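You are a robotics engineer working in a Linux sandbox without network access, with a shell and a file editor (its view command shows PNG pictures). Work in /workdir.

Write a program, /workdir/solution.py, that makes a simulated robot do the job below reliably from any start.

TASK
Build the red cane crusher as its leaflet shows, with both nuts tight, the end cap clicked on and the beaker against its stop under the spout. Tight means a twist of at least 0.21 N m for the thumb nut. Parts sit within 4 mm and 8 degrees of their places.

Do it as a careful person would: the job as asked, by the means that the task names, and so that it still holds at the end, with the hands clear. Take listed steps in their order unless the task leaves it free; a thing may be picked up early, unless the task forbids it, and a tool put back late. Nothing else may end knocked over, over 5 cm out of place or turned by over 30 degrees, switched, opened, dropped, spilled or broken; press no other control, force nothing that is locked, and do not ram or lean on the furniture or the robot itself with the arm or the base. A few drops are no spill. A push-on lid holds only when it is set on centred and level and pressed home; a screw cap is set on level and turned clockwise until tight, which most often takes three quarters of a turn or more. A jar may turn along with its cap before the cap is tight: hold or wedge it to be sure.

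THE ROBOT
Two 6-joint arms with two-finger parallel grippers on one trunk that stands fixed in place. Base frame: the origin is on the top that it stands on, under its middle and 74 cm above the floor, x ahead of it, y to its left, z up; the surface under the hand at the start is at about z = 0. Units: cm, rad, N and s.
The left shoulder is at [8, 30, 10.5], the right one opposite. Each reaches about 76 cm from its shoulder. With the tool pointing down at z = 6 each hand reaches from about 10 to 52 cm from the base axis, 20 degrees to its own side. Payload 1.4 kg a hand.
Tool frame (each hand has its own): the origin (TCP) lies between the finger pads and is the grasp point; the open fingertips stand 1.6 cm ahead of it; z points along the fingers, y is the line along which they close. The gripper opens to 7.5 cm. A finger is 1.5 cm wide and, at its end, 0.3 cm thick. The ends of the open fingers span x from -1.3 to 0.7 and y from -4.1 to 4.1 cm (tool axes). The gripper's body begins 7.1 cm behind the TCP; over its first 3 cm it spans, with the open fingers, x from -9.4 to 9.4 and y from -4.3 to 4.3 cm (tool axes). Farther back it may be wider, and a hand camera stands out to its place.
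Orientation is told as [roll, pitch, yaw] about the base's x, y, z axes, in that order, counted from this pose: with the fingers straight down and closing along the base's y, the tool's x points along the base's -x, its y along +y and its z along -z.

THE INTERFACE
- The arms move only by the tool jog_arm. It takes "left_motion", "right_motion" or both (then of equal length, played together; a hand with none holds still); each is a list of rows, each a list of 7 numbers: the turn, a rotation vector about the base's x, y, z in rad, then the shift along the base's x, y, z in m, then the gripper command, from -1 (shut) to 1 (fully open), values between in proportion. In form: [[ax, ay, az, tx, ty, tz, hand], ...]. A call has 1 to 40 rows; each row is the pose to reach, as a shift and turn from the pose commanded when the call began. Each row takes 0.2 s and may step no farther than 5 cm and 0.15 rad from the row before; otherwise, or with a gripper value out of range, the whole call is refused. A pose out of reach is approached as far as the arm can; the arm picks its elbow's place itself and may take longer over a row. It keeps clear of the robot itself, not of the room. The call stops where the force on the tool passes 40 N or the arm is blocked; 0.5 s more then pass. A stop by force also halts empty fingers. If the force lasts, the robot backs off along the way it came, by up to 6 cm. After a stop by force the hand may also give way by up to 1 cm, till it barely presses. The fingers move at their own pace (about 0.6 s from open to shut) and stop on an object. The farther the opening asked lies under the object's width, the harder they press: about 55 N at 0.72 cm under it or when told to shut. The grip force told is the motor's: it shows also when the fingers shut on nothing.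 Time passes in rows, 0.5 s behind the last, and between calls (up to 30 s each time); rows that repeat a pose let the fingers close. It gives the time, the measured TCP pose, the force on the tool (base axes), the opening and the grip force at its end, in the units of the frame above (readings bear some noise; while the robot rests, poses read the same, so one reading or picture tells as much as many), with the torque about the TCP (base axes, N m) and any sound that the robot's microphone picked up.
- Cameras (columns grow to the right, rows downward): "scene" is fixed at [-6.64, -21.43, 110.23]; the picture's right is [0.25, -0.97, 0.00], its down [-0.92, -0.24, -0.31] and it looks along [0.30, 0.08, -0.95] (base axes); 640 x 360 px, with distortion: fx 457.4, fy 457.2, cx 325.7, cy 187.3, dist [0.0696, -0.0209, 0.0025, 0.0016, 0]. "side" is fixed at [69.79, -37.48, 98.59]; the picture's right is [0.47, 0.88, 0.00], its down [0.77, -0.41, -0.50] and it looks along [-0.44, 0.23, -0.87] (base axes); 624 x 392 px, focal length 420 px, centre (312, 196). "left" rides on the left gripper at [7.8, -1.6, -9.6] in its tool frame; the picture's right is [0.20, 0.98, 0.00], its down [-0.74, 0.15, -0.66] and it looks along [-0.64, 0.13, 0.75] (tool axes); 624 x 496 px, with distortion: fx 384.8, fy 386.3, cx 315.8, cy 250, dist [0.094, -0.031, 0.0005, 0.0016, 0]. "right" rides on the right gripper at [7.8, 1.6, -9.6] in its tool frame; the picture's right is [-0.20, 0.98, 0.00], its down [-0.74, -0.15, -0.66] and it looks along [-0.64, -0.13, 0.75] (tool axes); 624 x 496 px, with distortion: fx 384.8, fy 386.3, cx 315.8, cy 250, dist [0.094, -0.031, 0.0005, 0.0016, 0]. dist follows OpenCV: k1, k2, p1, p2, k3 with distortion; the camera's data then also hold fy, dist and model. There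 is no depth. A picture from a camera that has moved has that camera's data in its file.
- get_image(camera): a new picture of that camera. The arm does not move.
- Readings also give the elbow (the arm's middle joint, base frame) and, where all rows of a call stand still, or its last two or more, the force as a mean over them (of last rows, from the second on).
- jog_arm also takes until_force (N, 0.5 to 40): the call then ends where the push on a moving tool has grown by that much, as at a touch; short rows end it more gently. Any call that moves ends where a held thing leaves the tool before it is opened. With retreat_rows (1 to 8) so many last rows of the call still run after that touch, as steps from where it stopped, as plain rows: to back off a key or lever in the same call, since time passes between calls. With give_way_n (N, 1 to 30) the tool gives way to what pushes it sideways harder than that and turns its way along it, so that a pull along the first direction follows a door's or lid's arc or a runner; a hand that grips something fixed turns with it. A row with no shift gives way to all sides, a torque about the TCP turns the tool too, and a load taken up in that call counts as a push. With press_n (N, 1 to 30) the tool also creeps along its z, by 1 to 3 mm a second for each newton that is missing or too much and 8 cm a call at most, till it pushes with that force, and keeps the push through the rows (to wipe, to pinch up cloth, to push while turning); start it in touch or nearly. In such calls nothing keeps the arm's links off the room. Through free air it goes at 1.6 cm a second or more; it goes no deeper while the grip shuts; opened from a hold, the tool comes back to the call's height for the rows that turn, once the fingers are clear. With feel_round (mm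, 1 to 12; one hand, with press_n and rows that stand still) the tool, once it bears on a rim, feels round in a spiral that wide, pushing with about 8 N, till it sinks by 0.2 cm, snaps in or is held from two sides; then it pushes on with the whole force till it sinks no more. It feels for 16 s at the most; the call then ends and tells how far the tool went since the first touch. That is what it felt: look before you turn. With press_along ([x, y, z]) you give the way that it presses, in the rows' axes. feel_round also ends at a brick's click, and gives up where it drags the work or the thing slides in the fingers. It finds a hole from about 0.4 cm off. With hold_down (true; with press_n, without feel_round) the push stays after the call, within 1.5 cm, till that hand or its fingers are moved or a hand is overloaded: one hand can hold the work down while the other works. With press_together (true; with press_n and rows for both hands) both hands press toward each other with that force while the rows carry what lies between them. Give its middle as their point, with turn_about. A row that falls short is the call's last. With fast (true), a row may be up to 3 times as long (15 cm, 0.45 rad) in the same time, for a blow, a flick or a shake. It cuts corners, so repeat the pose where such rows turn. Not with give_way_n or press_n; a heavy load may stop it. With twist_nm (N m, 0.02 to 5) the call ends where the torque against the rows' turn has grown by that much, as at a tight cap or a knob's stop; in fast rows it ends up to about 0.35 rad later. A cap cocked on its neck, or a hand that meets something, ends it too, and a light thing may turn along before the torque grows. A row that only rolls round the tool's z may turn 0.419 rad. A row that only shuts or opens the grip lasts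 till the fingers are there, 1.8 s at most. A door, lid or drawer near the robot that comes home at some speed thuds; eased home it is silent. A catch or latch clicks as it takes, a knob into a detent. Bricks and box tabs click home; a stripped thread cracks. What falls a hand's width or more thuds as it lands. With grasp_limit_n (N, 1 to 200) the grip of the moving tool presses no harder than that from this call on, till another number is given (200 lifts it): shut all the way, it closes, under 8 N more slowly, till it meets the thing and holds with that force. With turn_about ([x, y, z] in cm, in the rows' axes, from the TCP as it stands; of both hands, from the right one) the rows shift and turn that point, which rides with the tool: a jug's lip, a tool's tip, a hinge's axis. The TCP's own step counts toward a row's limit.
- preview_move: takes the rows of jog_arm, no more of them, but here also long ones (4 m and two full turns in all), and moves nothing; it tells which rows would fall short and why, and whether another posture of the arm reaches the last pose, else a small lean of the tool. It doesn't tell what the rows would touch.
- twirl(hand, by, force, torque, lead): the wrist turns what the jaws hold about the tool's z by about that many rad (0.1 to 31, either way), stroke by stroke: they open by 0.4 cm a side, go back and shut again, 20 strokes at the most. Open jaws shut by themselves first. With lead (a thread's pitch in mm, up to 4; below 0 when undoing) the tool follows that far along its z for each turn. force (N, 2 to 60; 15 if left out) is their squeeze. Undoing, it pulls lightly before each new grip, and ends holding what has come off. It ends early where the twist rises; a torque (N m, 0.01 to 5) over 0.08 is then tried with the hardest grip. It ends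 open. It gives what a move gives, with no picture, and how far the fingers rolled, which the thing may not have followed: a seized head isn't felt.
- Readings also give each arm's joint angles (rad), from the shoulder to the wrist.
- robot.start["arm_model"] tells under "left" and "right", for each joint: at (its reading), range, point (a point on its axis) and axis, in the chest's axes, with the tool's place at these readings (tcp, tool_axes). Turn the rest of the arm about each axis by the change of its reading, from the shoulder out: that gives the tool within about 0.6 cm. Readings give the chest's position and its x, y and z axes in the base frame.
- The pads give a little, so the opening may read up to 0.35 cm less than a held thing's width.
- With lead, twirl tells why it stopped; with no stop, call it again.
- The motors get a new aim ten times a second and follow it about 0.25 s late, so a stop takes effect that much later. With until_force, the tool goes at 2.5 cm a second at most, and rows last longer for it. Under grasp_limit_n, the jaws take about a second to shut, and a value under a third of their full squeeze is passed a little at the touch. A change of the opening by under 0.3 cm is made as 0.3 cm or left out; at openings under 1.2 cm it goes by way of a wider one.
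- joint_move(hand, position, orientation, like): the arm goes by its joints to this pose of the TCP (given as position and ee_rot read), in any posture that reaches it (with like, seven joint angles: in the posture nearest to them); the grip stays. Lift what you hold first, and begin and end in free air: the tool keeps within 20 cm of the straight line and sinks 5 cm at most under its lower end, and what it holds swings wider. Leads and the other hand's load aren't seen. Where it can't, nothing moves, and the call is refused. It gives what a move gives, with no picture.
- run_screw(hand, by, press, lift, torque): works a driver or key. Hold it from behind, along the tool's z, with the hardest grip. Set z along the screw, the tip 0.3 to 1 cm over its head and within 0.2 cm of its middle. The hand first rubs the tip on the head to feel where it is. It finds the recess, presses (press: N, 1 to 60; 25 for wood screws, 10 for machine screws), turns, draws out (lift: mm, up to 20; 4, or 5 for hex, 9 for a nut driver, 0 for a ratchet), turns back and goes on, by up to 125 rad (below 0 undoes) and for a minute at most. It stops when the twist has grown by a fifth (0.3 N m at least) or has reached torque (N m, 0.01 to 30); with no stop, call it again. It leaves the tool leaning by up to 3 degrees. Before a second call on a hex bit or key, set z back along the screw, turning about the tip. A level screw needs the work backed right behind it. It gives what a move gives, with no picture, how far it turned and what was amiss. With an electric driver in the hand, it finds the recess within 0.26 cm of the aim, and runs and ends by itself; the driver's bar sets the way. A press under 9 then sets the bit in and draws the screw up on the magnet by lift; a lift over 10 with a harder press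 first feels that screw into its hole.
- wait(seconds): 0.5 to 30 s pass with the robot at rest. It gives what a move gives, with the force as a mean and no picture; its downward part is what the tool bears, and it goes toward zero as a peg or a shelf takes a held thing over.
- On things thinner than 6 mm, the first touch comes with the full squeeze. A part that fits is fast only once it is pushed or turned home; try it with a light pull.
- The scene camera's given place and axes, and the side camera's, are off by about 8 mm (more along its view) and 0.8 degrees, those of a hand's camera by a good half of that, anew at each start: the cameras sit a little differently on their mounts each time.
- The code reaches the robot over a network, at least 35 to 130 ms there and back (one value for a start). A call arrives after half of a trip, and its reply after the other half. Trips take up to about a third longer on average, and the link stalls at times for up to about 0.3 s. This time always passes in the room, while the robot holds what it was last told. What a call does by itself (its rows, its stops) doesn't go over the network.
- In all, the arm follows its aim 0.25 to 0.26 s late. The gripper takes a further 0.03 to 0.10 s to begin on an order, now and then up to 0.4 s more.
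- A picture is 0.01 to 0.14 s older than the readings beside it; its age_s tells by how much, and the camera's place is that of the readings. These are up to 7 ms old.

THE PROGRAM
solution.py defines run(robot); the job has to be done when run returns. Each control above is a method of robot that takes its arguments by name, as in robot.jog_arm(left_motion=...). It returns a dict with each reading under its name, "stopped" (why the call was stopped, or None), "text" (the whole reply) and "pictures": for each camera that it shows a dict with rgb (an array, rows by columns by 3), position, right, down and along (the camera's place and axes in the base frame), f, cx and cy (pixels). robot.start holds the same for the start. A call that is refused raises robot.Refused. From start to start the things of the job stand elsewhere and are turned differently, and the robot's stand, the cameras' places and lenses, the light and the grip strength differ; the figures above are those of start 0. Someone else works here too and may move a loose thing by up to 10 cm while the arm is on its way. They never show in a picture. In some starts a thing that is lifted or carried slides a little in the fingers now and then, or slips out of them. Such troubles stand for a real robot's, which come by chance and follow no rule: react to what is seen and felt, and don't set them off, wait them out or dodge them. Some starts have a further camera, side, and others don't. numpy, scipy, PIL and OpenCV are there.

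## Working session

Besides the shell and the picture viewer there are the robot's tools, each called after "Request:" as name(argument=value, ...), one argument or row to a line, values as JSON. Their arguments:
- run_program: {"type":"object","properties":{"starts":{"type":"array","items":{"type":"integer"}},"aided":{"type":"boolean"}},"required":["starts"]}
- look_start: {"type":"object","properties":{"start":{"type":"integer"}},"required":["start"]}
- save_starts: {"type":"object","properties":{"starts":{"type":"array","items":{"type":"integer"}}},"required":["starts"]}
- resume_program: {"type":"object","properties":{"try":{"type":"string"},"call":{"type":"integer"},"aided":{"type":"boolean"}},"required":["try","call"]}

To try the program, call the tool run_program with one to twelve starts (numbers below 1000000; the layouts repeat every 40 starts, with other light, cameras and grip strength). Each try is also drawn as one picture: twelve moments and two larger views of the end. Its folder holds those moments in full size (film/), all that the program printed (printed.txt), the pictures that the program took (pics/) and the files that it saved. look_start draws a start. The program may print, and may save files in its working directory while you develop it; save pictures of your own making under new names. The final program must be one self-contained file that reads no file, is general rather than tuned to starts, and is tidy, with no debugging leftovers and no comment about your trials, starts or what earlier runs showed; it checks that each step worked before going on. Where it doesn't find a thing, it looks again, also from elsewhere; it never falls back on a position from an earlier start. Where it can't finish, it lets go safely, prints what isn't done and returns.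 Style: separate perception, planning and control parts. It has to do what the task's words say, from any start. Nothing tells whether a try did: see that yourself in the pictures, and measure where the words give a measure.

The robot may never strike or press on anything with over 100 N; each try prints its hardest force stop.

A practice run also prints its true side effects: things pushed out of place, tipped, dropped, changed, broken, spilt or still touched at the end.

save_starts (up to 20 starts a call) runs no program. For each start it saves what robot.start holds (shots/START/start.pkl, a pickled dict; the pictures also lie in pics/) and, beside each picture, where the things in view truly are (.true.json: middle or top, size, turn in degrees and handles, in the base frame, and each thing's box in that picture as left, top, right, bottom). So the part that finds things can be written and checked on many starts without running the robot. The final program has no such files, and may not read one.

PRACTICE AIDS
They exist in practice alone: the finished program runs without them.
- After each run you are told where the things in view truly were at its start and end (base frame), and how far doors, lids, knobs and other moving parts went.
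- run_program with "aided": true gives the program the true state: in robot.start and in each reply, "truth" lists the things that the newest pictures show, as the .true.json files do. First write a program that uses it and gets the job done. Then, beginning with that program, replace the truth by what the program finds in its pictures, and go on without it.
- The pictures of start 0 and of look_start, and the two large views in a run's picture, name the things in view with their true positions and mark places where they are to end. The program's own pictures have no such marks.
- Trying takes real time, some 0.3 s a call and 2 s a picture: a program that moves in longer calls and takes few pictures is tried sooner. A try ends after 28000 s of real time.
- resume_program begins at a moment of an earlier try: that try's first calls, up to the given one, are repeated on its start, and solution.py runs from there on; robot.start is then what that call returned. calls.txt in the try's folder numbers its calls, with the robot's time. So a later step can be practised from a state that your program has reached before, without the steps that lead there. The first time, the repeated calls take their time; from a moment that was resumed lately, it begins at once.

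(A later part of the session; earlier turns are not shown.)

```bash
cd /workdir; cat src/f_find.py
```

```text
# ======================================================================================================================
# Perception: finding things on the table
# ======================================================================================================================

TINTS = ("red", "brass", "grey", "black", "odd", "pale", "busy")


def ramp(values, low, high):
    return np.clip((values - low) / (high - low), 0, 1)


def disc(radius):
    return cv2.getStructuringElement(cv2.MORPH_ELLIPSE, (2 * int(round(radius)) + 1,) * 2)


class Chart:
    """A grid over a part of the table."""

    def __init__(self, low, high, pitch):
        self.low, self.pitch = np.array(low, float), pitch
        axes = [np.arange(a, b, pitch) for a, b in zip(low, high)]
        self.places = lattice(*axes).reshape(len(axes[0]), -1, 2)

    def points(self, z):
        return np.dstack([self.places, np.full(self.places.shape[:2], z)])

    def read(self, values, points):
        cells = (np.reshape(points, (-1, np.shape(points)[-1]))[:, :2] - self.low) / self.pitch
        return ndimage.map_coordinates(values, cells.T, order=1, mode="nearest").reshape(np.shape(points)[:-1])

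    def peaks(self, values, least, apart):
        """Places and values of the peaks, the highest first."""
        top = (values >= cv2.dilate(values, disc(apart / self.pitch))) & (values > least)
        order = np.argsort(-values[top])
        return list(zip(self.places[top][order], values[top][order]))


def wood_hues(pictures):
    """For each hand, the warmth and the reddishness of the table's wood in its pictures."""
    points, found = Chart((10, -50), (44, 60), 1.5).points(0.5).reshape(-1, 3), {}
    for picture in pictures:
        pixels = picture.project(points[picture.shows(points)])[0]
        if len(pixels):
            found.setdefault(picture.hand, []).append(sample(picture.hues(), pixels[None])[0, :, :2])
    return {hand: np.median(np.concatenate(hues), 0) for hand, hues in found.items()}


def tints_of(picture, wood):
    """How much (0 to 255) each pixel has of each of the tints, and last whether it is clear of the robot."""
    if picture.tints is None:
        warmth, red, light = np.moveaxis(picture.hues() - np.float32([*wood[picture.hand], 0]), -1, 0)
        small = np.clip(cv2.resize(light, None, fx=0.25, fy=0.25) * 45, 0, 255).astype(np.uint8)
        shade = cv2.resize(cv2.medianBlur(small, 31), tuple(picture.size)) / np.float32(45) - light
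        busy = cv2.blur(np.abs(light - cv2.blur(light, (9, 9))), (15, 15))
        tints = [ramp(red, 0.17, 0.32), ramp(-red, 0.07, 0.22), ramp(-warmth, 0.17, 0.33),
                 ramp(shade, 0.1, 0.45) * ramp(-warmth, 0.05, 0.22), ramp(np.hypot(warmth, 1.5 * red), 0.18, 0.3),
                 ramp(-warmth, -0.12, 0.18), ramp(busy, 0.03, 0.07), np.ones_like(red)]
        picture.tints = (np.dstack(tints) * picture.clear_of_robot()[..., None]).astype(np.uint8)
    return picture.tints


def cover(part, pictures, wood):
    """How much more of its tint the pictures show within a part's silhouette than round it, and the weight that the
    silhouette has as an edge."""
    channels, sums = [TINTS.index(tint) for tint in part.kind.tints[:2]] + [-1], np.zeros((2, 2))
    for picture in pictures:
        mask = np.zeros(picture.size[::-1], np.uint8)
        for corners in part.kind.hulls:
            pixels = picture.project(carry(part.frame.world(), corners))[0]
            cv2.fillConvexPoly(mask, cv2.convexHull(np.round(pixels).astype(np.int32)), 1)
        x, y, wide, high = cv2.boundingRect(mask)
        window = slice(max(0, y - 8), y + high + 8), slice(max(0, x - 8), x + wide + 8)
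        tints, mask = tints_of(picture, wood)[window][..., channels].astype(float), mask[window]
        for total, zone in zip(sums, (mask, cv2.dilate(mask, disc(7)) - cv2.dilate(mask, disc(2)))):
            total += np.sum(tints[..., :-1].max(-1) * zone), np.sum(tints[..., -1] * zone)
    return np.subtract(*(sums[:, 0] / (sums[:, 1] + 1))), sums[1, 1] / 255 / 25


def overview(pictures, wood, chart, levels, screens=()):
    """The mean tints that the pictures show at the chart's points on each level, and how well these are seen."""
    points = np.array([chart.points(z) for z in levels])
    sums = np.zeros(points.shape[:-1] + (len(TINTS) + 1,), np.float32)
    for picture in pictures:
        rays = points - picture.eye()
        near = dot(unit(rays), picture.frame.world()[:3, 2]) > 0.65
        pixels, rays = picture.project(points[near])[0], rays[near]
        weights = np.all((pixels > 2) & (pixels < picture.size - 3), -1) * np.minimum(1, 34 / norm(rays)) ** 2.5
        weights *= ramp(-unit(rays)[:, 2], 0.2, 0.6)
        weights[weights > 0] *= unhidden(points[near][weights > 0], picture.eye(), screens)
        columns, rows = np.clip(np.round(pixels).astype(int), 0, picture.size - 1).T
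        sums[near] += tints_of(picture, wood)[rows, columns] * (weights[:, None] / 255)
    return dict(zip(TINTS, np.moveaxis(sums[..., :-1] / (sums[..., -1:] + 0.03), -1, 0))), sums[..., -1]


def find_rectangle(chart, values, half, angles, xs, ys, band=2.0):
    """The best fit, and its pose, of a rectangle whose values are higher than those round it, with its middle within
    the given spans."""
    count = int((np.hypot(*half) + band) / chart.pitch)
    offsets, best = lattice(*[np.arange(-count, count + 1) * chart.pitch] * 2), (-1.0, None)
    allowed = np.all((chart.places > (xs[0], ys[0])) & (chart.places < (xs[1], ys[1])), -1)
    for angle in angles:
        beyond = (np.abs(offsets @ rot_about(Z, angle)[:2, :2]) - half).max(1).reshape(2 * count + 1, -1)
        inside, rim = (beyond < 0) & (beyond > -2 * band), (beyond > 0) & (beyond < band)
        kernel = (inside / inside.sum() - rim / rim.sum()).astype(np.float32)
        fit = cv2.filter2D(values, -1, kernel, borderType=cv2.BORDER_REPLICATE)[allowed]
        if fit.max() > best[0]:
            best = fit.max(), pose((*chart.places[allowed][fit.argmax()], 0)) @ spin(angle)
    return best


def find_tray(pictures):
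    """The pose of the base's red tray on the table, roughly and but for half a turn."""
    chart = Chart((6, -36), (52, 46), 0.5)
    tints, seen = overview(pictures, wood_hues(pictures), chart, [8.3])
    redness = (tints["red"][0] - 0.3) * ramp(seen[0], 0, 0.3)
    fit, at = find_rectangle(chart, redness, (10.5, 4.5), np.arange(0, 180, 3) * DEG, (10, 46), (-32, 42), 2.5)
    if fit < 0.15:
        raise Trouble("the crusher's base is not to be seen")
    return at


def find_base(pictures):
    """The base's pose, as far as roughly calibrated pictures tell it."""
    tray = find_tray(pictures)

    def turned(angle):
        return Frame(tray @ spin(angle) @ pose((0, -3.2, 0)), doubt(DEG, 1.0))

    def fit(frame):
        found = [Outline(picture, BASE.shape, frame).scores(20) for picture in best]
        return sum(scores.max() for scores, _ in found) / (1 + sum(weight for _, weight in found))

    best = sorted(pictures, key=lambda picture: -Outline(picture, BASE.shape, turned(0)).share)[:6]
    angle = max(np.add.outer((0, 180), np.arange(-8, 9, 2)).ravel() * DEG, key=lambda a: fit(turned(a)))
    frame = max((turned(angle + more * DEG) for more in (-1, 0, 1)), key=fit)
    if fit(frame) < 0.25:
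        raise Trouble("the crusher's base is not to be seen")
    return frame.at


@dataclass(eq=False)
class Part:
    kind: Kind
    frame: Frame
    seat: Seat = None

    def solids(self):
        return [solid.moved(self.frame.world()) for solid in self.kind.shape.rough]

    def screens(self):
        """Its solids that surely hide what lies behind them."""
        at = self.frame.world()
        return [solid.moved(at) for solid in self.kind.shape.fine if solid.half.max() > 0.5 and solid.half.min() > 0.2]

    def middle(self):
        return carry(self.frame.world(), self.kind.shape.middle)


@dataclass(eq=False)
class Scene:
    """What stands on the table. `boards` and `stands` hold shapes with their frames."""
    base: Part
    wood: dict
    boards: list = field(default_factory=list)
    stands: list = field(default_factory=list)
    clutter: list = field(default_factory=list)
    parts: list = field(default_factory=list)

    def fixtures(self):
        return self.clutter + [s.moved(frame.at) for shape, frame in self.boards + self.stands for s in shape.rough]

    def solids(self, without=()):
        return self.fixtures() + [s for part in [self.base] + self.parts if part not in without for s in part.solids()]

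    def screens(self, without=()):
        """The solids that surely hide what lies behind them."""
        return ([s.moved(frame.at) for shape, frame in self.stands for s in shape.rough[:1] + shape.rough[2:]]
                + [s for part in [self.base] + self.parts if part not in without for s in part.screens()])

    def fitted(self, seat):
        return next((part for part in self.parts if part.seat is seat), None)

    def missing(self):
        return [kind for kind, count in COUNTS.items() if sum(part.kind is kind for part in self.parts) < count]

    def levels(self, point, within):
        """The heights of the surfaces near a point."""
        tops = [s.moved(frame.at) for shape, frame in self.boards for s in shape.rough if not s.round]
        tops += self.base.solids()[:1]
        tops += [shape.rough[1].moved(frame.at) for shape, frame in self.stands]
        gaps = [(top.distance(np.array([*point[:2], top.at[2, 3] + top.half[2] - 0.1])),
                 (np.abs(carry(inverse(top.at), point)[:2]) - top.half[:2]).max(), top.at[2, 3] + top.half[2])
                for top in tops]
        covered = any(inside < -within for _, inside, _ in gaps)
        return [z for gap, _, z in gaps if gap < within] + [0.0] * (not covered)


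def grounded(scene, kind, at):
    """A part's pose, set on the level under it if it nearly stands there."""
    if abs(at[2, 2]) > np.cos(4.5 * DEG):
        at = turn_about(carry(at, kind.shape.middle), rot_onto(at[:3, 2], np.sign(at[2, 2]) * Z)) @ at
    corners = carry(at, kind.corners)
    lowest = corners[corners[:, 2] < corners[:, 2].min() + 0.05].mean(0)
    gap = min((corners[:, 2].min() - level for level in scene.levels(lowest, 6.0 if kind is PLATE else 1.5)), key=abs)
    return shifted(at, -gap * Z) if abs(gap) < 0.5 else at


def best_views(pictures, point, size, count, screens):
    """The pictures that show a place best."""
    probes = point + size * np.r_[np.eye(3)[:2], -np.eye(3)[:2], [0 * Z]]

    def merit(picture):
        seen = picture.shows(probes)
        seen[seen] = unhidden(probes[seen], picture.eye(), screens)
        return seen.mean() ** 2 / norm(picture.eye() - point) * min(1.0, 0.3 + unit(picture.eye() - point)[2])

    merits = {picture: merit(picture) for picture in pictures if picture.faces(point, size)}
    return [picture for picture in sorted(merits, key=merits.get, reverse=True) if merits[picture] > 0.003][:count]


def refine(shape, at, pictures, screens, cov, reaches=(3, 2.5, 2)):
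    """A shape's frame settled on pictures whose cameras stay as they are, with the weight of its edges and their agreement."""
    frame, covs = Frame(at, cov), [picture.frame.cov for picture in pictures]
    for picture in pictures:
        picture.frame.cov = None
    for part in (reaches[:2], reaches[2:]):
        outlines = [Outline(picture, shape, frame, screens) for picture in pictures]
        settle(outlines, {frame: at}, part, keep=False)
    for picture, kept in zip(pictures, covs):
        picture.frame.cov = kept
    fit, weight = agreement(outlines)
    return weight, fit, frame


def find_fixtures(scene, pictures):
    """Adds the two boards, the three leaflet stands and other large things to the scene."""
    y = scene.base.frame.at[1, 3]
    chart, screens = Chart((-6, y - 85), (72, y + 95), 0.5), scene.screens()
    tints, seen = overview(pictures, scene.wood, chart, [0.0, BOARD_TOP], screens)

    def placed(shape, starts, span):
        views = best_views(pictures, carry(starts[0], shape.middle), 12, 10, ())
        shifts = lattice(*[np.arange(-half, half + 0.1, 0.15) for half in span], [0])
        at = max((seek(shape, start @ spin(turn), views[:6], shifts, screens) for start in starts
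                  for turn in np.arange(-3, 3.1) * DEG), key=lambda found: found[0])[1]
        at = max((seek(shape, at @ spin(turn), views, shifts[norm(shifts) < 1], screens)
                  for turn in np.arange(-1, 1.1, 0.5) * DEG), key=lambda found: found[0])[1]
        return refine(shape, at, views, screens, doubt([1e-4, 1e-4, 0.03], [1, 1, 0.01]), (3, 3, 3, 2.5, 2))[1:]

    pale = np.minimum(tints["pale"][1], 0.6) * (1 - tints["red"][1]) + 0.5 * tints["red"][1]
    for side, shape in BOARDS.items():
        ys = sorted((y + 20 * side, y + 44 * side))
        at = find_rectangle(chart, pale, (14, 14), np.arange(-21, 22, 1.5) * DEG, (16, 38), ys)[1]
        fit, frame = placed(shape, [at], (1, 1))
        if fit > 0.3:
            scene.boards.append((shape, frame))
    odd, grey = (cv2.morphologyEx(tints[tint][0], cv2.MORPH_OPEN, disc(1.5 / chart.pitch)) for tint in ("odd", "grey"))
    wall = np.maximum.accumulate(grey * (chart.places[..., 0] > 42), 0)
    for turn, middle, inner in ((0, y + 9, y + 9), (np.pi, y + 56, y + 48), (np.pi, y - 38, y - 32)):
        at = find_rectangle(chart, wall, (4, 11), np.arange(-12, 13) * DEG, (46, 60), (inner - 1, inner + 1), 1.5)[1]
        at = at @ pose((-4, middle - inner, 0))
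        starts = [at @ pose((17.2 if turn else 0, along, 0)) @ spin(turn) for along in (0, -4, 4)]
        fit, frame = placed(STAND, starts, (1.5, 2.2))
        scene.stands.append((STAND, frame))
        if fit < 0.3:
            scene.clutter.append(block((-0.5, 18), (-27, 27), (0, 27)).moved(at))
    known = scene.solids() + TRUNK
    far = (np.abs(chart.places[..., 1] - y) > 50) & (seen[0] > 0.1)
    far &= np.min([solid.distance(chart.points(0.1)) for solid in known], 0) > 2
    large = cv2.morphologyEx(np.uint8((odd > 0.6) & far & (chart.places[..., 0] < 44)), cv2.MORPH_OPEN, disc(8))
    for outline in cv2.findContours(large, cv2.RETR_EXTERNAL, cv2.CHAIN_APPROX_SIMPLE)[0]:
        centre, size, angle = cv2.minAreaRect(np.float32(outline[:, 0, ::-1] * chart.pitch + chart.low))
        at = pose((*centre, 0)) @ spin(angle * DEG)
        scene.clutter += [Solid(at, np.r_[np.array(size) / 2 + rim, top], False) for rim, top in ((0, 9), (3, 1.5))]


def guesses(kind, spot, levels, upright):
    """Poses in which a kind may lie at a spot, each with the shifts over which to seek it."""
    for tilt in kind.rests:
        flat = tilt % 180 == 0
        if upright == (flat and kind.fold != 1):
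            axes = rot_about(X, tilt * DEG)
            extent = norm(((kind.corners - kind.shape.middle) @ axes.T)[:, :2]).max()
            span = 0.9 if extent < 1.8 else 1.5 if extent < 3.9 else 4.5
            steps = np.arange(-span, span + 0.01, 0.12 if span < 1 else 0.16)
            shifts = lattice(steps, steps, np.array(levels) - levels[0])
            count = 1 if upright else int(9 * extent ** 0.85 * (1 if flat else min(1, abs(tilt) / 60)))
            for angle, own in lattice(np.arange(count) * 2 * np.pi / count, np.arange(3 if kind.fold > 1 else 1)):
                turned = rot_about(Z, angle) @ axes @ rot_about(Z, own * 10 * DEG)
                yield tilt, kind.resting(turned, spot, levels[0]), shifts


def polish(shape, at, pictures, screens):
    """A better pose near a rough one, sought by turning the shape about one axis after the other."""
    shifts = lattice(*[np.arange(-0.6, 0.61, 0.15)] * 3)
    for axis, turns in ((Z, (-0.5, 0, 0.5)), (unit(np.cross(Z, at[:3, 2] + 0.01 * X)), (-2, -1, 0, 1, 2))):
        turned = [turn_about(carry(at, shape.middle), rot(axis * turn * 0.7 / shape.size)) @ at for turn in turns]
        at = max((seek(shape, each, pictures, shifts, screens) for each in turned), key=lambda found: found[0])[1]
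    return at


def identify(scene, pictures, spot, kinds, upright, without=()):
    """The best match of the kinds, upright or else, with what lies at a spot: (evidence, agreement, part)."""
    screens, found = [s for s in scene.screens(without) if s.distance(spot) < 22], [(-np.inf, 0.0, None)]
    views = best_views(pictures, spot, 2.0, 7, screens)
    tried = [(*seek(kind.shape, at, views[:4 if kind.shape.size < 3 else 2], shifts, screens), kind, tilt) for kind in kinds if len(views) > 1
             for tilt, at, shifts in guesses(kind, spot, scene.levels(spot, 2.5), upright)]
    chosen = []
    for _, at, kind, tilt in sorted(tried, key=lambda entry: -entry[0]):
        if len(chosen) < (3 if upright else 6) and chosen.count((kind, tilt)) < 2:
            chosen.append((kind, tilt))
            if not upright:
                at = polish(kind.shape, at, views[:4], screens)
            cov = doubt(3 * DEG, [0.4, 0.4, 0.1]) if upright else doubt(6 * DEG, 0.4)
            weight, fit, frame = refine(kind.shape, at, views, screens, cov, (3, 3, 2.5, 2))
            tinted, rim = cover(Part(kind, frame), views, scene.wood)
            found.append(((fit - 0.5) * weight + 0.4 * tinted * min(rim, weight),
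                          fit + 0.4 * tinted * weight / (weight + 20), Part(kind, frame)))
    return max(found, key=lambda entry: entry[0])


def spots_in(scene, pictures, low, high):
    """Places that have a part's tint, the clearest first, as (tint, point); and the places that are seen badly."""
    chart, levels, spots = Chart(low, high, 0.4), (0.9, 2.3, 3.6, 6.0, 8.6), []
    tints, seen = overview(pictures, scene.wood, chart, levels, scene.screens(scene.parts))
    solids = [s for s in scene.solids(scene.parts) + TRUNK if s.at[2, 3] + s.half[2] > 2.3]
    walls = [(inverse(frame.at), abs(yaw_of(frame.at)) < 1) for _, frame in scene.stands]

    def open_at(points, under):
        free = np.min([solid.distance(points) for solid in solids], 0) > 0.6
        for wall, facing in walls:
            local = carry(wall, points)
            free &= (np.abs(local[..., 1]) > 27) | (local[..., 0] < 0 if facing else local[..., 0] > 18 - under)
        return free

    for tint, picked, least, blur, apart in (("brass", (0, 1), 0.15, 0.5, 1.6), ("black", (0, 1, 3), 0.2, 0.7, 1.6),
                                             ("red", (1,), 0.7, 2.0, 6), ("grey", (1, 2, 3, 4), 0.3, 0.9, 2.5),
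                                             ("busy", (2,), 0.4, 1.0, 2.5)):
        maps = np.array([cv2.GaussianBlur(tints[tint][k] * ramp(seen[k], 0, 0.8), (0, 0), blur / chart.pitch)
                         for k in picked])
        for place, value in chart.peaks(maps.max(0), least, apart):
            point = np.r_[place, levels[picked[np.argmax([chart.read(values, place) for values in maps])]]]
            if open_at(point, 0 if tint == "grey" else 11):
                if tint == "red":
                    zone = [(middle - 8, middle + 8) for middle in place]
                    point[:2] = find_rectangle(chart, maps[0], (10, 3), np.arange(0, 180, 10) * DEG, *zone)[1][:2, 3]
                spots.append((value * (0.4 if tint == "busy" else 1), tint, point))
    dim = chart.points(2.3)[::5, ::5][seen[1, ::5, ::5] < 1.0]
    return [spot[1:] for spot in sorted(spots, key=lambda spot: -spot[0])], dim[open_at(dim, 6)]


def find_parts(scene, pictures, low, high, sure):
    """Adds to the scene the missing parts that lie within an area and agree with the pictures as well as `sure`.
    Returns the spots that may hold the others, and the places that are seen badly."""
    spots, dim = spots_in(scene, pictures, low, high)

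    def kinds_at(tint, spot):
        if any(solid.distance(spot) < 0.9 for part in scene.parts for solid in part.solids()):
            return []
        return [kind for kind in scene.missing() if tint in kind.tints]

    def accept(evidence, fit, part, least):
        if (part and part.kind in scene.missing() and evidence > 15 and fit > least
                and all(solid.distance(part.middle()) > 0.5 for other in scene.parts for solid in other.solids())):
            scene.parts.append(part)
            log("ok", part.kind.name, part.middle(), round(evidence), round(fit, 2), round(np.arccos(part.frame.at[2, 2]) / DEG))

    matches, patience = [], iter([1] * 16)
    for upright in (True, False):
        for tint, spot in spots:
            if kinds_at(tint, spot) and (upright or spot[2] < 5 and next(patience, 0)):
                matches.append(identify(scene, pictures, spot, kinds_at(tint, spot), upright))
                e, f, p = matches[-1]
                if p and not upright: log(tint, spot, p.kind.name, round(e), round(f, 2))
                accept(*matches[-1], 0.75)
    for match in sorted(matches, key=lambda entry: -entry[0]):
        accept(*match, sure)
    return [spot for tint, spot in spots if kinds_at(tint, spot)], dim
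```

```bash
cd /workdir; cat src/h_path.py src/h_plan.py
```

```text
# ======================================================================================================================
# Planning
# ======================================================================================================================

class Space:
    """What one arm, with the balls that ride on its tool, has to keep clear of."""

    def __init__(self, arm, riding, solids, other_arm=(np.full((1, 3), 999.0), np.ones(1)), floor=0.0):
        self.arm, self.riding, self.other_arm, self.floor = arm, riding, other_arm, floor
        solids = list(solids) + TRUNK
        self.at, self.half = np.array([s.at for s in solids]), np.array([s.half for s in solids])
        self.round = np.array([s.round for s in solids])
        self.is_trunk = np.arange(len(solids)) >= len(solids) - len(TRUNK)
        cells = np.unique(np.floor(riding[:, :3] / 7 + 0.5), axis=0, return_inverse=True)[1].ravel()
        ends = len(riding) + np.cumsum([0] + [len(LINK_BALLS[link]) for link in (3, 2, 1)])
        self.groups = [np.flatnonzero(cells == k) for k in range(cells.max() + 1)]
        self.groups += [np.arange(a, b) for a, b in zip(ends, ends[1:])]

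    def _distances(self, points, which):
        p = np.abs((points - self.at[which, None, :3, 3]) @ self.at[which, :3, :3])
        is_round = self.round[which, None]
        d = np.stack([np.where(is_round, np.hypot(p[..., 0], p[..., 1]), p[..., 0]),
                      np.where(is_round, -99, p[..., 1]), p[..., 2]], -1) - self.half[which, None]
        return norm(np.maximum(d, 0)) + np.minimum(d.max(-1), 0)

    def clearance(self, q, enough=4.0, slope=0.0):
        """The least gap in each posture, told up to `enough`. The robot's own parts count as larger than they are.
        With a slope, gaps count the less the farther from the fingertips they lie."""
        q = np.atleast_2d(q)
        gap = np.full(len(q), -9.0)
        valid = self.arm.room(q) > 0
        if valid.any():
            gap[valid] = np.concatenate([self._gaps(part, enough, slope)
                                         for part in np.array_split(q[valid], valid.sum() // 300 + 1)])
        return gap

    def _gaps(self, q, enough, slope):
        points, radii = self.arm.balls(q, self.riding)
        far = np.r_[norm(self.riding[:, :3]), np.full(len(radii) - len(self.riding), 30.0)]
        radii = radii + slope * np.maximum(far - 2.5, 0)
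        wrist, upper = self.groups[-3], self.groups[-1]
        hand = np.arange(wrist[-1] + 1)
        gap = np.minimum(enough, (points[:, hand, 2] - radii[hand]).min(1) - self.floor)
        for group in self.groups:
            middles = points[:, group].mean(1)
            reach = (norm(points[0, group] - middles[0]) + radii[group]).max()
            pad = 1.2 * (self.is_trunk & self.round)
            near = self._distances(middles, slice(None)) - pad[:, None] < reach + gap
            which, posture = np.nonzero(near & ~(self.is_trunk & (group is upper))[:, None])
            found = self._distances(points[posture[:, None], group], which) - radii[group]
            np.minimum.at(gap, posture, found.min(1) - pad[which])
        large = np.flatnonzero(radii > 0.6)
        for mine, (others, sizes) in ((large[large <= wrist[-1]], (points[:, upper], radii[upper])),
                                      (large, self.other_arm)):
            apart = (dot(points[:, mine], points[:, mine])[..., None] + dot(others, others)[..., None, :]
                     - 2 * points[:, mine] @ np.swapaxes(others, -1, -2))
            gap = np.minimum(gap, (np.sqrt(np.maximum(apart, 0)) - radii[mine, None] - sizes).min((1, 2)) - 1.0)
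        ahead = dot(points[:, wrist].mean(1) - self.arm.foot()[:3, 3], heading(-self.arm.side * q[:, 0]))
        return np.where(ahead > 11.5, gap, -9.0)

    def line_is_free(self, a, b, margin):
        sweep = np.abs(b - a) @ [50, 45, 40, 24, 17, 13]
        share = np.linspace(0, 1, int(sweep / 2.5) + 2)[:, None]
        return all(self.clearance(a + (b - a) * part, margin + 0.1).min() >= margin
                   for part in (share[len(share) // 8::4], share) if len(part))

    def way_out(self, q, wanted, rng):
        """Postures that lead from a tight place to one with a `wanted` gap, in short moves that come no nearer."""
        way, gap = [q], self.clearance(q)[0]
        while gap < wanted and len(way) < 5:
            tool = self.arm.tool(way[-1])
            plain = unit([Z, Z - tool[:3, 2], -tool[:3, 2]])
            shifts = unit(np.r_[plain, plain, plain[rng.integers(3, size=54)] + rng.normal(0, 0.7, (54, 3))])
            shifts *= np.r_[[2.0] * 3, [4.5] * 3, rng.uniform(1, 5, 54)][:, None]
            turns = rng.normal(0, 0.07, (60, 3)) * (np.arange(60) >= 25)[:, None]
            ends = self.arm.joints_for(nudged(tool, np.c_[turns, shifts]))
            ends = ends[self.arm.room(ends) > 0.02]
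            along = way[-1] + (ends - way[-1]) * np.array([0.1, 0.3, 0.5, 0.75, 1])[:, None, None]
            gaps = self.clearance(along.reshape(-1, 6), wanted + 0.3).reshape(5, -1)
            merit = gaps.mean(0) + gaps[-1] - travel_between(ends, way[-1])
            usable = np.flatnonzero((gaps.min(0) > gap - 0.03) & (gaps[-1] > gap + 0.1))
            if not len(usable):
                break
            best = usable[merit[usable].argmax()]
            way, gap = way + [ends[best]], gaps[-1, best]
        return way

    def path(self, start, goal, rng):
        """Postures from start to goal between which the joints may go straight."""
        ends = self.clearance(np.array([start, goal])).min()
        for margin in (2.2, 1.3, 0.6):
            least = min(margin, ends - 0.1)
            if least < margin and margin > 1.5 and ends > 1.4:
                continue
            if self.line_is_free(start, goal, least):
                return [start, goal]
            way = self._grow(start, goal, least, rng)
            if way:
                return self._shorten(way, least, rng)
        raise Trouble(f"no free way for the {self.arm.hand} arm")

    def _grow(self, start, goal, margin, rng):
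        weights = np.array([2.0, 2.0, 1.7, 1.0, 0.7, 0.4])
        trees = [([start], [-1]), ([goal], [-1])]
        for _ in range(12):
            samples = start + (goal - start) * rng.uniform(-0.1, 1.1, (40, 1)) + rng.normal(0, 0.3, (40, 6))
            samples[:, 1:4] -= rng.uniform(0, 1, (40, 1)) * [0.3, 0.45, 0.0]
            for sample in samples[self.clearance(samples) > margin + 0.5][:14]:
                joined = []
                for nodes, parents in trees:
                    for k in np.argsort(norm((np.array(nodes) - sample) * weights))[:2]:
                        if self.line_is_free(nodes[k], sample, margin):
                            nodes.append(sample)
                            parents.append(k)
                            joined.append(len(nodes) - 1)
                            break
                if len(joined) == 2:
                    halves = [[], []]
                    for half, (nodes, parents), k in zip(halves, trees, joined):
                        while k >= 0:
                            half.append(nodes[k])
                            k = parents[k]
                    return halves[0][::-1] + halves[1][1:]
        return None

    def _shorten(self, way, margin, rng):
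        k = 1
        while k < len(way) - 1:
            if self.line_is_free(way[k - 1], way[k + 1], margin):
                del way[k]
                continue
            middle = (way[k - 1] + way[k + 1]) / 2
            for share in (0.6, 0.3):
                tried = way[k] + share * (middle - way[k])
                if all(self.line_is_free(tried, way[k + d], margin) for d in (-1, 1)):
                    way[k] = tried
                    break
            k += 1
        return way


def travel_between(a, b):
    return norm((a - b) * [2.0, 2.0, 1.7, 1.0, 0.7, 0.5])


def view_postures(space, points, distances, rng, count):
    """Free postures, drawn at random, in which the arm's camera looks at one of the points past the fingers."""
    arm, many = space.arm, 60 * count
    turns = rng.uniform([-np.pi, -1.5, -0.5], [np.pi, 0.8, 0.5], (many, 3))
    axes = rot_about(Z, turns[:, 0]) @ rot_about(Y, turns[:, 1]) @ rot_about(X, turns[:, 2]) @ TOOL_DOWN
    rays = unit(rng.uniform([-0.2, -0.36, 1], [0.2, -0.1, 1], (many, 3))) @ arm.mount()[:3, :3].T
    sights = rays * rng.uniform(*distances, (many, 1)) + arm.mount()[:3, 3]
    q = arm.joints_for(pose(points[rng.integers(len(points), size=many)] - (axes @ sights[..., None])[..., 0], axes))
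    q = q[arm.room(q) > 0.07][:6 * count]
    return q[space.clearance(q) > 2.5][:count]


def imagined(space, lens, posture, other_arm):
    """The picture, but for its pixels, that an arm's camera would take in a posture."""
    arm = space.arm
    balls = tuple(np.concatenate(both) for both in zip(arm.balls(posture, space.riding), other_arm))
    return Picture(lens, arm.hand, posture, Frame(arm.tool(posture) @ arm.mount(), None), balls)


def plan_views(space, lens, points, count, distances, rng, screens=(), earlier=(), start=None, tries=60):
    """Postures from which the arm's camera sees the points well, each from another side than the views before it,
    in the order in which to take them. `earlier` are pictures that were taken already."""
    q = view_postures(space, points, distances, rng, tries)

    def sighting(picture):
        rays = picture.eye() - points
        seen = picture.shows(points, 25, 0.4)
        seen[seen] = unhidden(points[seen], picture.eye(), screens)
        steep = np.clip(unit(rays)[:, 2] / 0.6, 0.15, 1)
        return seen * steep * np.minimum(1, 1.3 * distances[0] / norm(rays)) ** 1.5, unit(rays)

    if not len(q):
        return []
    quality, rays = (np.array(column) for column in zip(*[sighting(imagined(space, lens, posture, space.other_arm))
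                                                         for posture in q]))
    known, chosen = np.zeros_like(quality), []
    taken = [sighting(picture) for picture in earlier]
    for _ in range(count):
        for good, ray in taken:
            known += good * (0.7 + 3 * np.exp((dot(rays, ray) - 1) / 0.08))
        merit = (quality / (1 + known) ** 1.5).mean(1)
        if start is not None:
            merit = merit / (1 + 0.12 * travel_between(q, chosen[-1] if chosen else start))
        if merit.max() <= 0:
            break
        chosen.append(q[merit.argmax()])
        taken = [(quality[merit.argmax()], rays[merit.argmax()])]
    return chosen


def in_short_order(start, postures):
    ordered, left = [start], list(postures)
    while left:
        ordered.append(left.pop(int(np.argmin(travel_between(np.array(left), ordered[-1])))))
    return ordered[1:]


LEANS = np.arange(-180, 180, 7.5) * DEG
SLOPE = 0.04
LEG_EFFORT = 3.0


@functools.cache
def holds_for(kind, grip):
    """The tool's poses in a part's frame for a grip, by lean and by turn about its axis, and which of them keep the
    rest of the hand off the part."""
    down = np.c_[np.sin(LEANS), 0 * LEANS, np.cos(LEANS)]
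    contact = np.tile([np.interp(grip.depth, (0, 1), (-0.3, 0.15)), 0, grip.depth], (len(LEANS), 1))
    if grip.past:
        ahead = down * np.sign(down[:, 2:]) * (np.abs(down[:, 2:]) > 0.2)
        farthest = (([[0.75, 0, FINGER_TIP], [-0.35, 0, FINGER_TIP]] - contact[0]) @ ahead.T).max(0)
        contact += ahead * (farthest - np.where(down[:, 2] > 0, *grip.past))[:, None]
    leaning = pose(axes=rot_about(Y, -LEANS) @ TOOL_DOWN) @ pose(-contact)
    holds = pose(grip.point) @ spin(np.arange(grip.turns) * 2 * np.pi / grip.turns) @ leaning[:, None]
    balls = np.r_[hand_balls("left", grip.width + 0.1), hand_balls("right", grip.width + 0.1)]
    points = carry(holds if kind.fold == 1 else holds[:, :1], balls[:, :3])
    gaps = np.min([solid.distance(points) for solid in kind.shape.rough], 0) - balls[:, 3]
    return holds, np.broadcast_to((gaps > np.where(balls[:, 2] < -6.6, 0.2, 0.0)).all(-1), holds.shape[:2])


def levelled(kind, at):
    """A round part's pose, turned about its axis so that its y is level."""
    return at if kind.fold == 1 else at @ spin(np.arctan2(at[2, 1], at[2, 0]))


def posture_efforts(space, tools, rises):
    """How awkward it is to take tool poses, and those so much above them; infinite where it cannot be done."""
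    q = np.array([space.arm.joints_for(shifted(tools, rise * Z)) for rise in rises])
    room = space.arm.room(q).min(0)
    gaps = np.where(room > 0.04, 1.5, -9.0)
    for postures in q:
        gaps[gaps > 0] = np.minimum(gaps[gaps > 0], space.clearance(postures[gaps > 0], 1.5, SLOPE))
    stretch = norm((tools[:, :3, 3] - space.arm.foot()[:3, 3])[:, :2]) / 60
    with np.errstate(divide="ignore"):
        efforts = 0.08 / np.maximum(room, 0) + 0.7 * np.exp(-gaps / 0.4) + 0.6 * (1 + tools[:, 2, 2]) + 0.5 * stretch ** 2
    return np.where(gaps > 0, efforts, np.inf)


@dataclass
class Leg:
    """One move of a part by one hand: into its seat, or onto the table, where `rest` holds the poses in which it
    is let go and in which it then lies."""
    hand: str
    grip: Grip
    hold: np.ndarray
    rest: tuple = None


class Handling:
    """Plans how a part gets to its seat: by which hand and grip, and where it is set down and gripped anew."""

    def __init__(self, arms, scene, part):
        self.scene, self.part, self.kind = scene, part, part.kind
        self.solids = scene.solids([part])
        self.spaces = {(hand, grip): Space(arms[hand], hand_balls(hand, min(grip.width + 0.7, FULL_OPENING)), self.solids)
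                       for hand in HANDS for grip in self.kind.grips}

    def efforts(self, at, rises):
        """For each hand and grip, the effort of each hold on the part in a pose."""
        found = {}
        for (hand, grip), space in self.spaces.items():
            holds, possible = holds_for(self.kind, grip)
            tools = at @ holds
            ends = carry(tools, [[9, 0, -10.7], [-9.4, 0, -7]])[..., 2]
            possible = possible & (ends.min(-1) > 1) & (tools[..., 2, 2] < 0.2) & (np.abs(tools[..., 2, 1]) < 0.5)
            lever = carry(at, self.kind.shape.middle) - carry(at, grip.point)
            strain = self.kind.mass * np.abs(np.cross(lever, Z) @ tools[possible][:, :3, 1].T)
            found[hand, grip] = np.full(possible.shape, np.inf)
            found[hand, grip][possible] = posture_efforts(space, tools[possible], rises) + grip.effort / 2 + strain
        return found

    def _merged(self, efforts):
        """Efforts in one row; a round part's holds that differ only by their turn count as one."""
        return np.concatenate([each.ravel() if self.kind.fold == 1 else each.min(1) for each in efforts.values()])

    def first_leg(self, seat):
        start = levelled(self.kind, self.part.frame.world())
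        taking = self.efforts(start, (0, 2.5))
        rises = seat.drop, (seat.drop + seat.gates[0]) / 2, seat.gates[0] + 0.8
        onward = self._merged(self.efforts(self.scene.base.frame.at @ pose(seat.place), rises))
        take, rests, via = self._merged(taking), [None], np.zeros(len(onward), int)
        if np.isinf(take).all() or np.isinf(onward).all():
            raise Trouble(f"no hand can take the {self.kind.name} " + ("there" if np.isinf(onward).all() else "up"))
        if (take + onward).min() > (take.min() + onward.min()) + LEG_EFFORT + 1.5:
            rests, puts, takes = zip((None, onward + np.inf, onward + np.inf), *self._rests())
            puts, takes = np.array(puts), np.array(takes)
            for _ in range(3):
                by_rest = puts + (takes + onward).min(1, keepdims=True) + LEG_EFFORT
                via = np.where(by_rest.min(0) < onward, by_rest.argmin(0), via)
                onward = np.minimum(onward, by_rest.min(0))
        best = int(np.argmin(take + onward))
        if np.isinf(take[best] + onward[best]):
            raise Trouble(f"no way to bring the {self.kind.name} to its seat")
        log("plan", self.kind.name, round(take[best], 1), round(onward[best], 1))
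        rest = rests[via[best]]
        for (hand, grip), efforts in taking.items():
            if best < (efforts.size if self.kind.fold == 1 else len(efforts)):
                index = np.unravel_index(best, efforts.shape) if self.kind.fold == 1 else (best, efforts[best].argmin())
                return Leg(hand, grip, inverse(self.part.frame.world()) @ start @ holds_for(self.kind, grip)[0][index], rest)
            best -= efforts.size if self.kind.fold == 1 else len(efforts)

    def _rests(self):
        """Poses in which the part may be let go on the table, with the efforts to do that and to take it up again."""
        tall = standing(self.solids + TRUNK)
        for spot in free_spots(self.scene, tall, self.kind.shape.size if self.kind.fold == 1 else 2.5):
            for angle, (tilt, then) in itertools.product(np.arange(8) * np.pi / 4, self.kind.puts):
                if tilt or not angle or self.kind.fold == 1:
                    let_go, lying = (self.kind.resting(rot_about(Z, angle) @ rot_about(Y, t * DEG), spot, spot[2] + 0.05)
                                     for t in (tilt, then))
                    if min(solid.distance(carry(let_go, self.kind.corners)).min() for solid in tall) < 1.5:
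                        continue
                    put = self._merged(self.efforts(let_go, (0.1,)))
                    take = put if tilt == then else self._merged(self.efforts(lying, (0.1,)))
                    yield (let_go, lying), put + 0.3 + 0.5 * (tilt != then) + 0.3 * (then != 0), take + 0.3


def standing(solids):
    """The solids that stand out above the boards."""
    return [solid for solid in solids if solid.at[2, 3] + solid.half @ np.abs(solid.at[2, :3]) > 1.5]


def free_spots(scene, tall, size, count=5):
    """Level places of a size on the table with room for a hand round them, well apart from each other."""
    y = scene.base.frame.at[1, 3]
    points = Chart((12, y - 50), (46, y + 52), 2.0).points(0.0).reshape(-1, 3)
    room = np.min([solid.distance(points + z * Z) for solid in tall for z in (1.5, 7)], 0)
    near = np.array([norm(points[:, :2] - (6, 30 * side)) for side in (1, -1)])
    merit = np.minimum(room, 11) - 0.25 * np.abs(near - 36).min(0) - 0.1 * np.maximum(near.max(0) - 50, 0)
    spots = []
    for k in np.argsort(-merit):
        if len(spots) < count and room[k] > 3.5 and all(norm(points[k, :2] - spot[:2]) > 11 for spot in spots):
            levels = scene.levels(points[k], size + 0.7)
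            if len(levels) == 1:
                spots.append(np.r_[points[k, :2], levels])
    return spots


def follows(kind, before, after, point):
    """The motion of a part from one pose to another, a round one's turn about its axis left out."""
    if kind.fold == 1:
        return after @ inverse(before)
    start = carry(before, point)
    return shifted(turn_about(start, rot_onto(before[:3, 2], after[:3, 2])), carry(after, point) - start)


def side_view(space, lens, worker, points, eye, screens, present, rng):
    """A posture from which an arm's camera sees points well, across the line of sight from another eye; or None."""
    arm, middle = space.arm, points.mean(0)
    q = np.r_[[present], view_postures(space, middle[None], (14, 38), rng, 150)]
    merits = []
    for posture in q:
        picture = imagined(space, lens, posture, worker)
        seen = picture.shows(points, 60, 0.3)
        seen[seen] = unhidden(points[seen], picture.eye(), screens)
        ray = picture.eye() - middle
        across = norm(np.cross(unit(ray), unit(eye - middle))) * ramp(unit(ray)[2], -0.1, 0.3)
        merits.append(seen.mean() * across / max(norm(ray), 18))
    merits[0] *= 1.3 * (space.clearance(present)[0] > 1.5)
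    log("side view", np.max(merits) * 18, int(np.argmax(merits)))
    return q[np.argmax(merits)] if max(merits) > 0.003 else None


def best_pose(arm, solids, in_tool, opening, poses, rises):
    """The one of a held part's poses that the arm takes with the least effort, also so much above it."""
    space = Space(arm, hand_balls(arm.hand, min(opening + 0.6, FULL_OPENING)), solids)
    for sunk in (0.0, 0.15, 0.3):
        efforts = posture_efforts(space, poses @ inverse(in_tool), np.maximum(rises, min(rises) + sunk))
        if np.isfinite(efforts).any():
            return poses[efforts.argmin()]
    raise Trouble(f"the {arm.hand} hand cannot bring the part there as it holds it")
```

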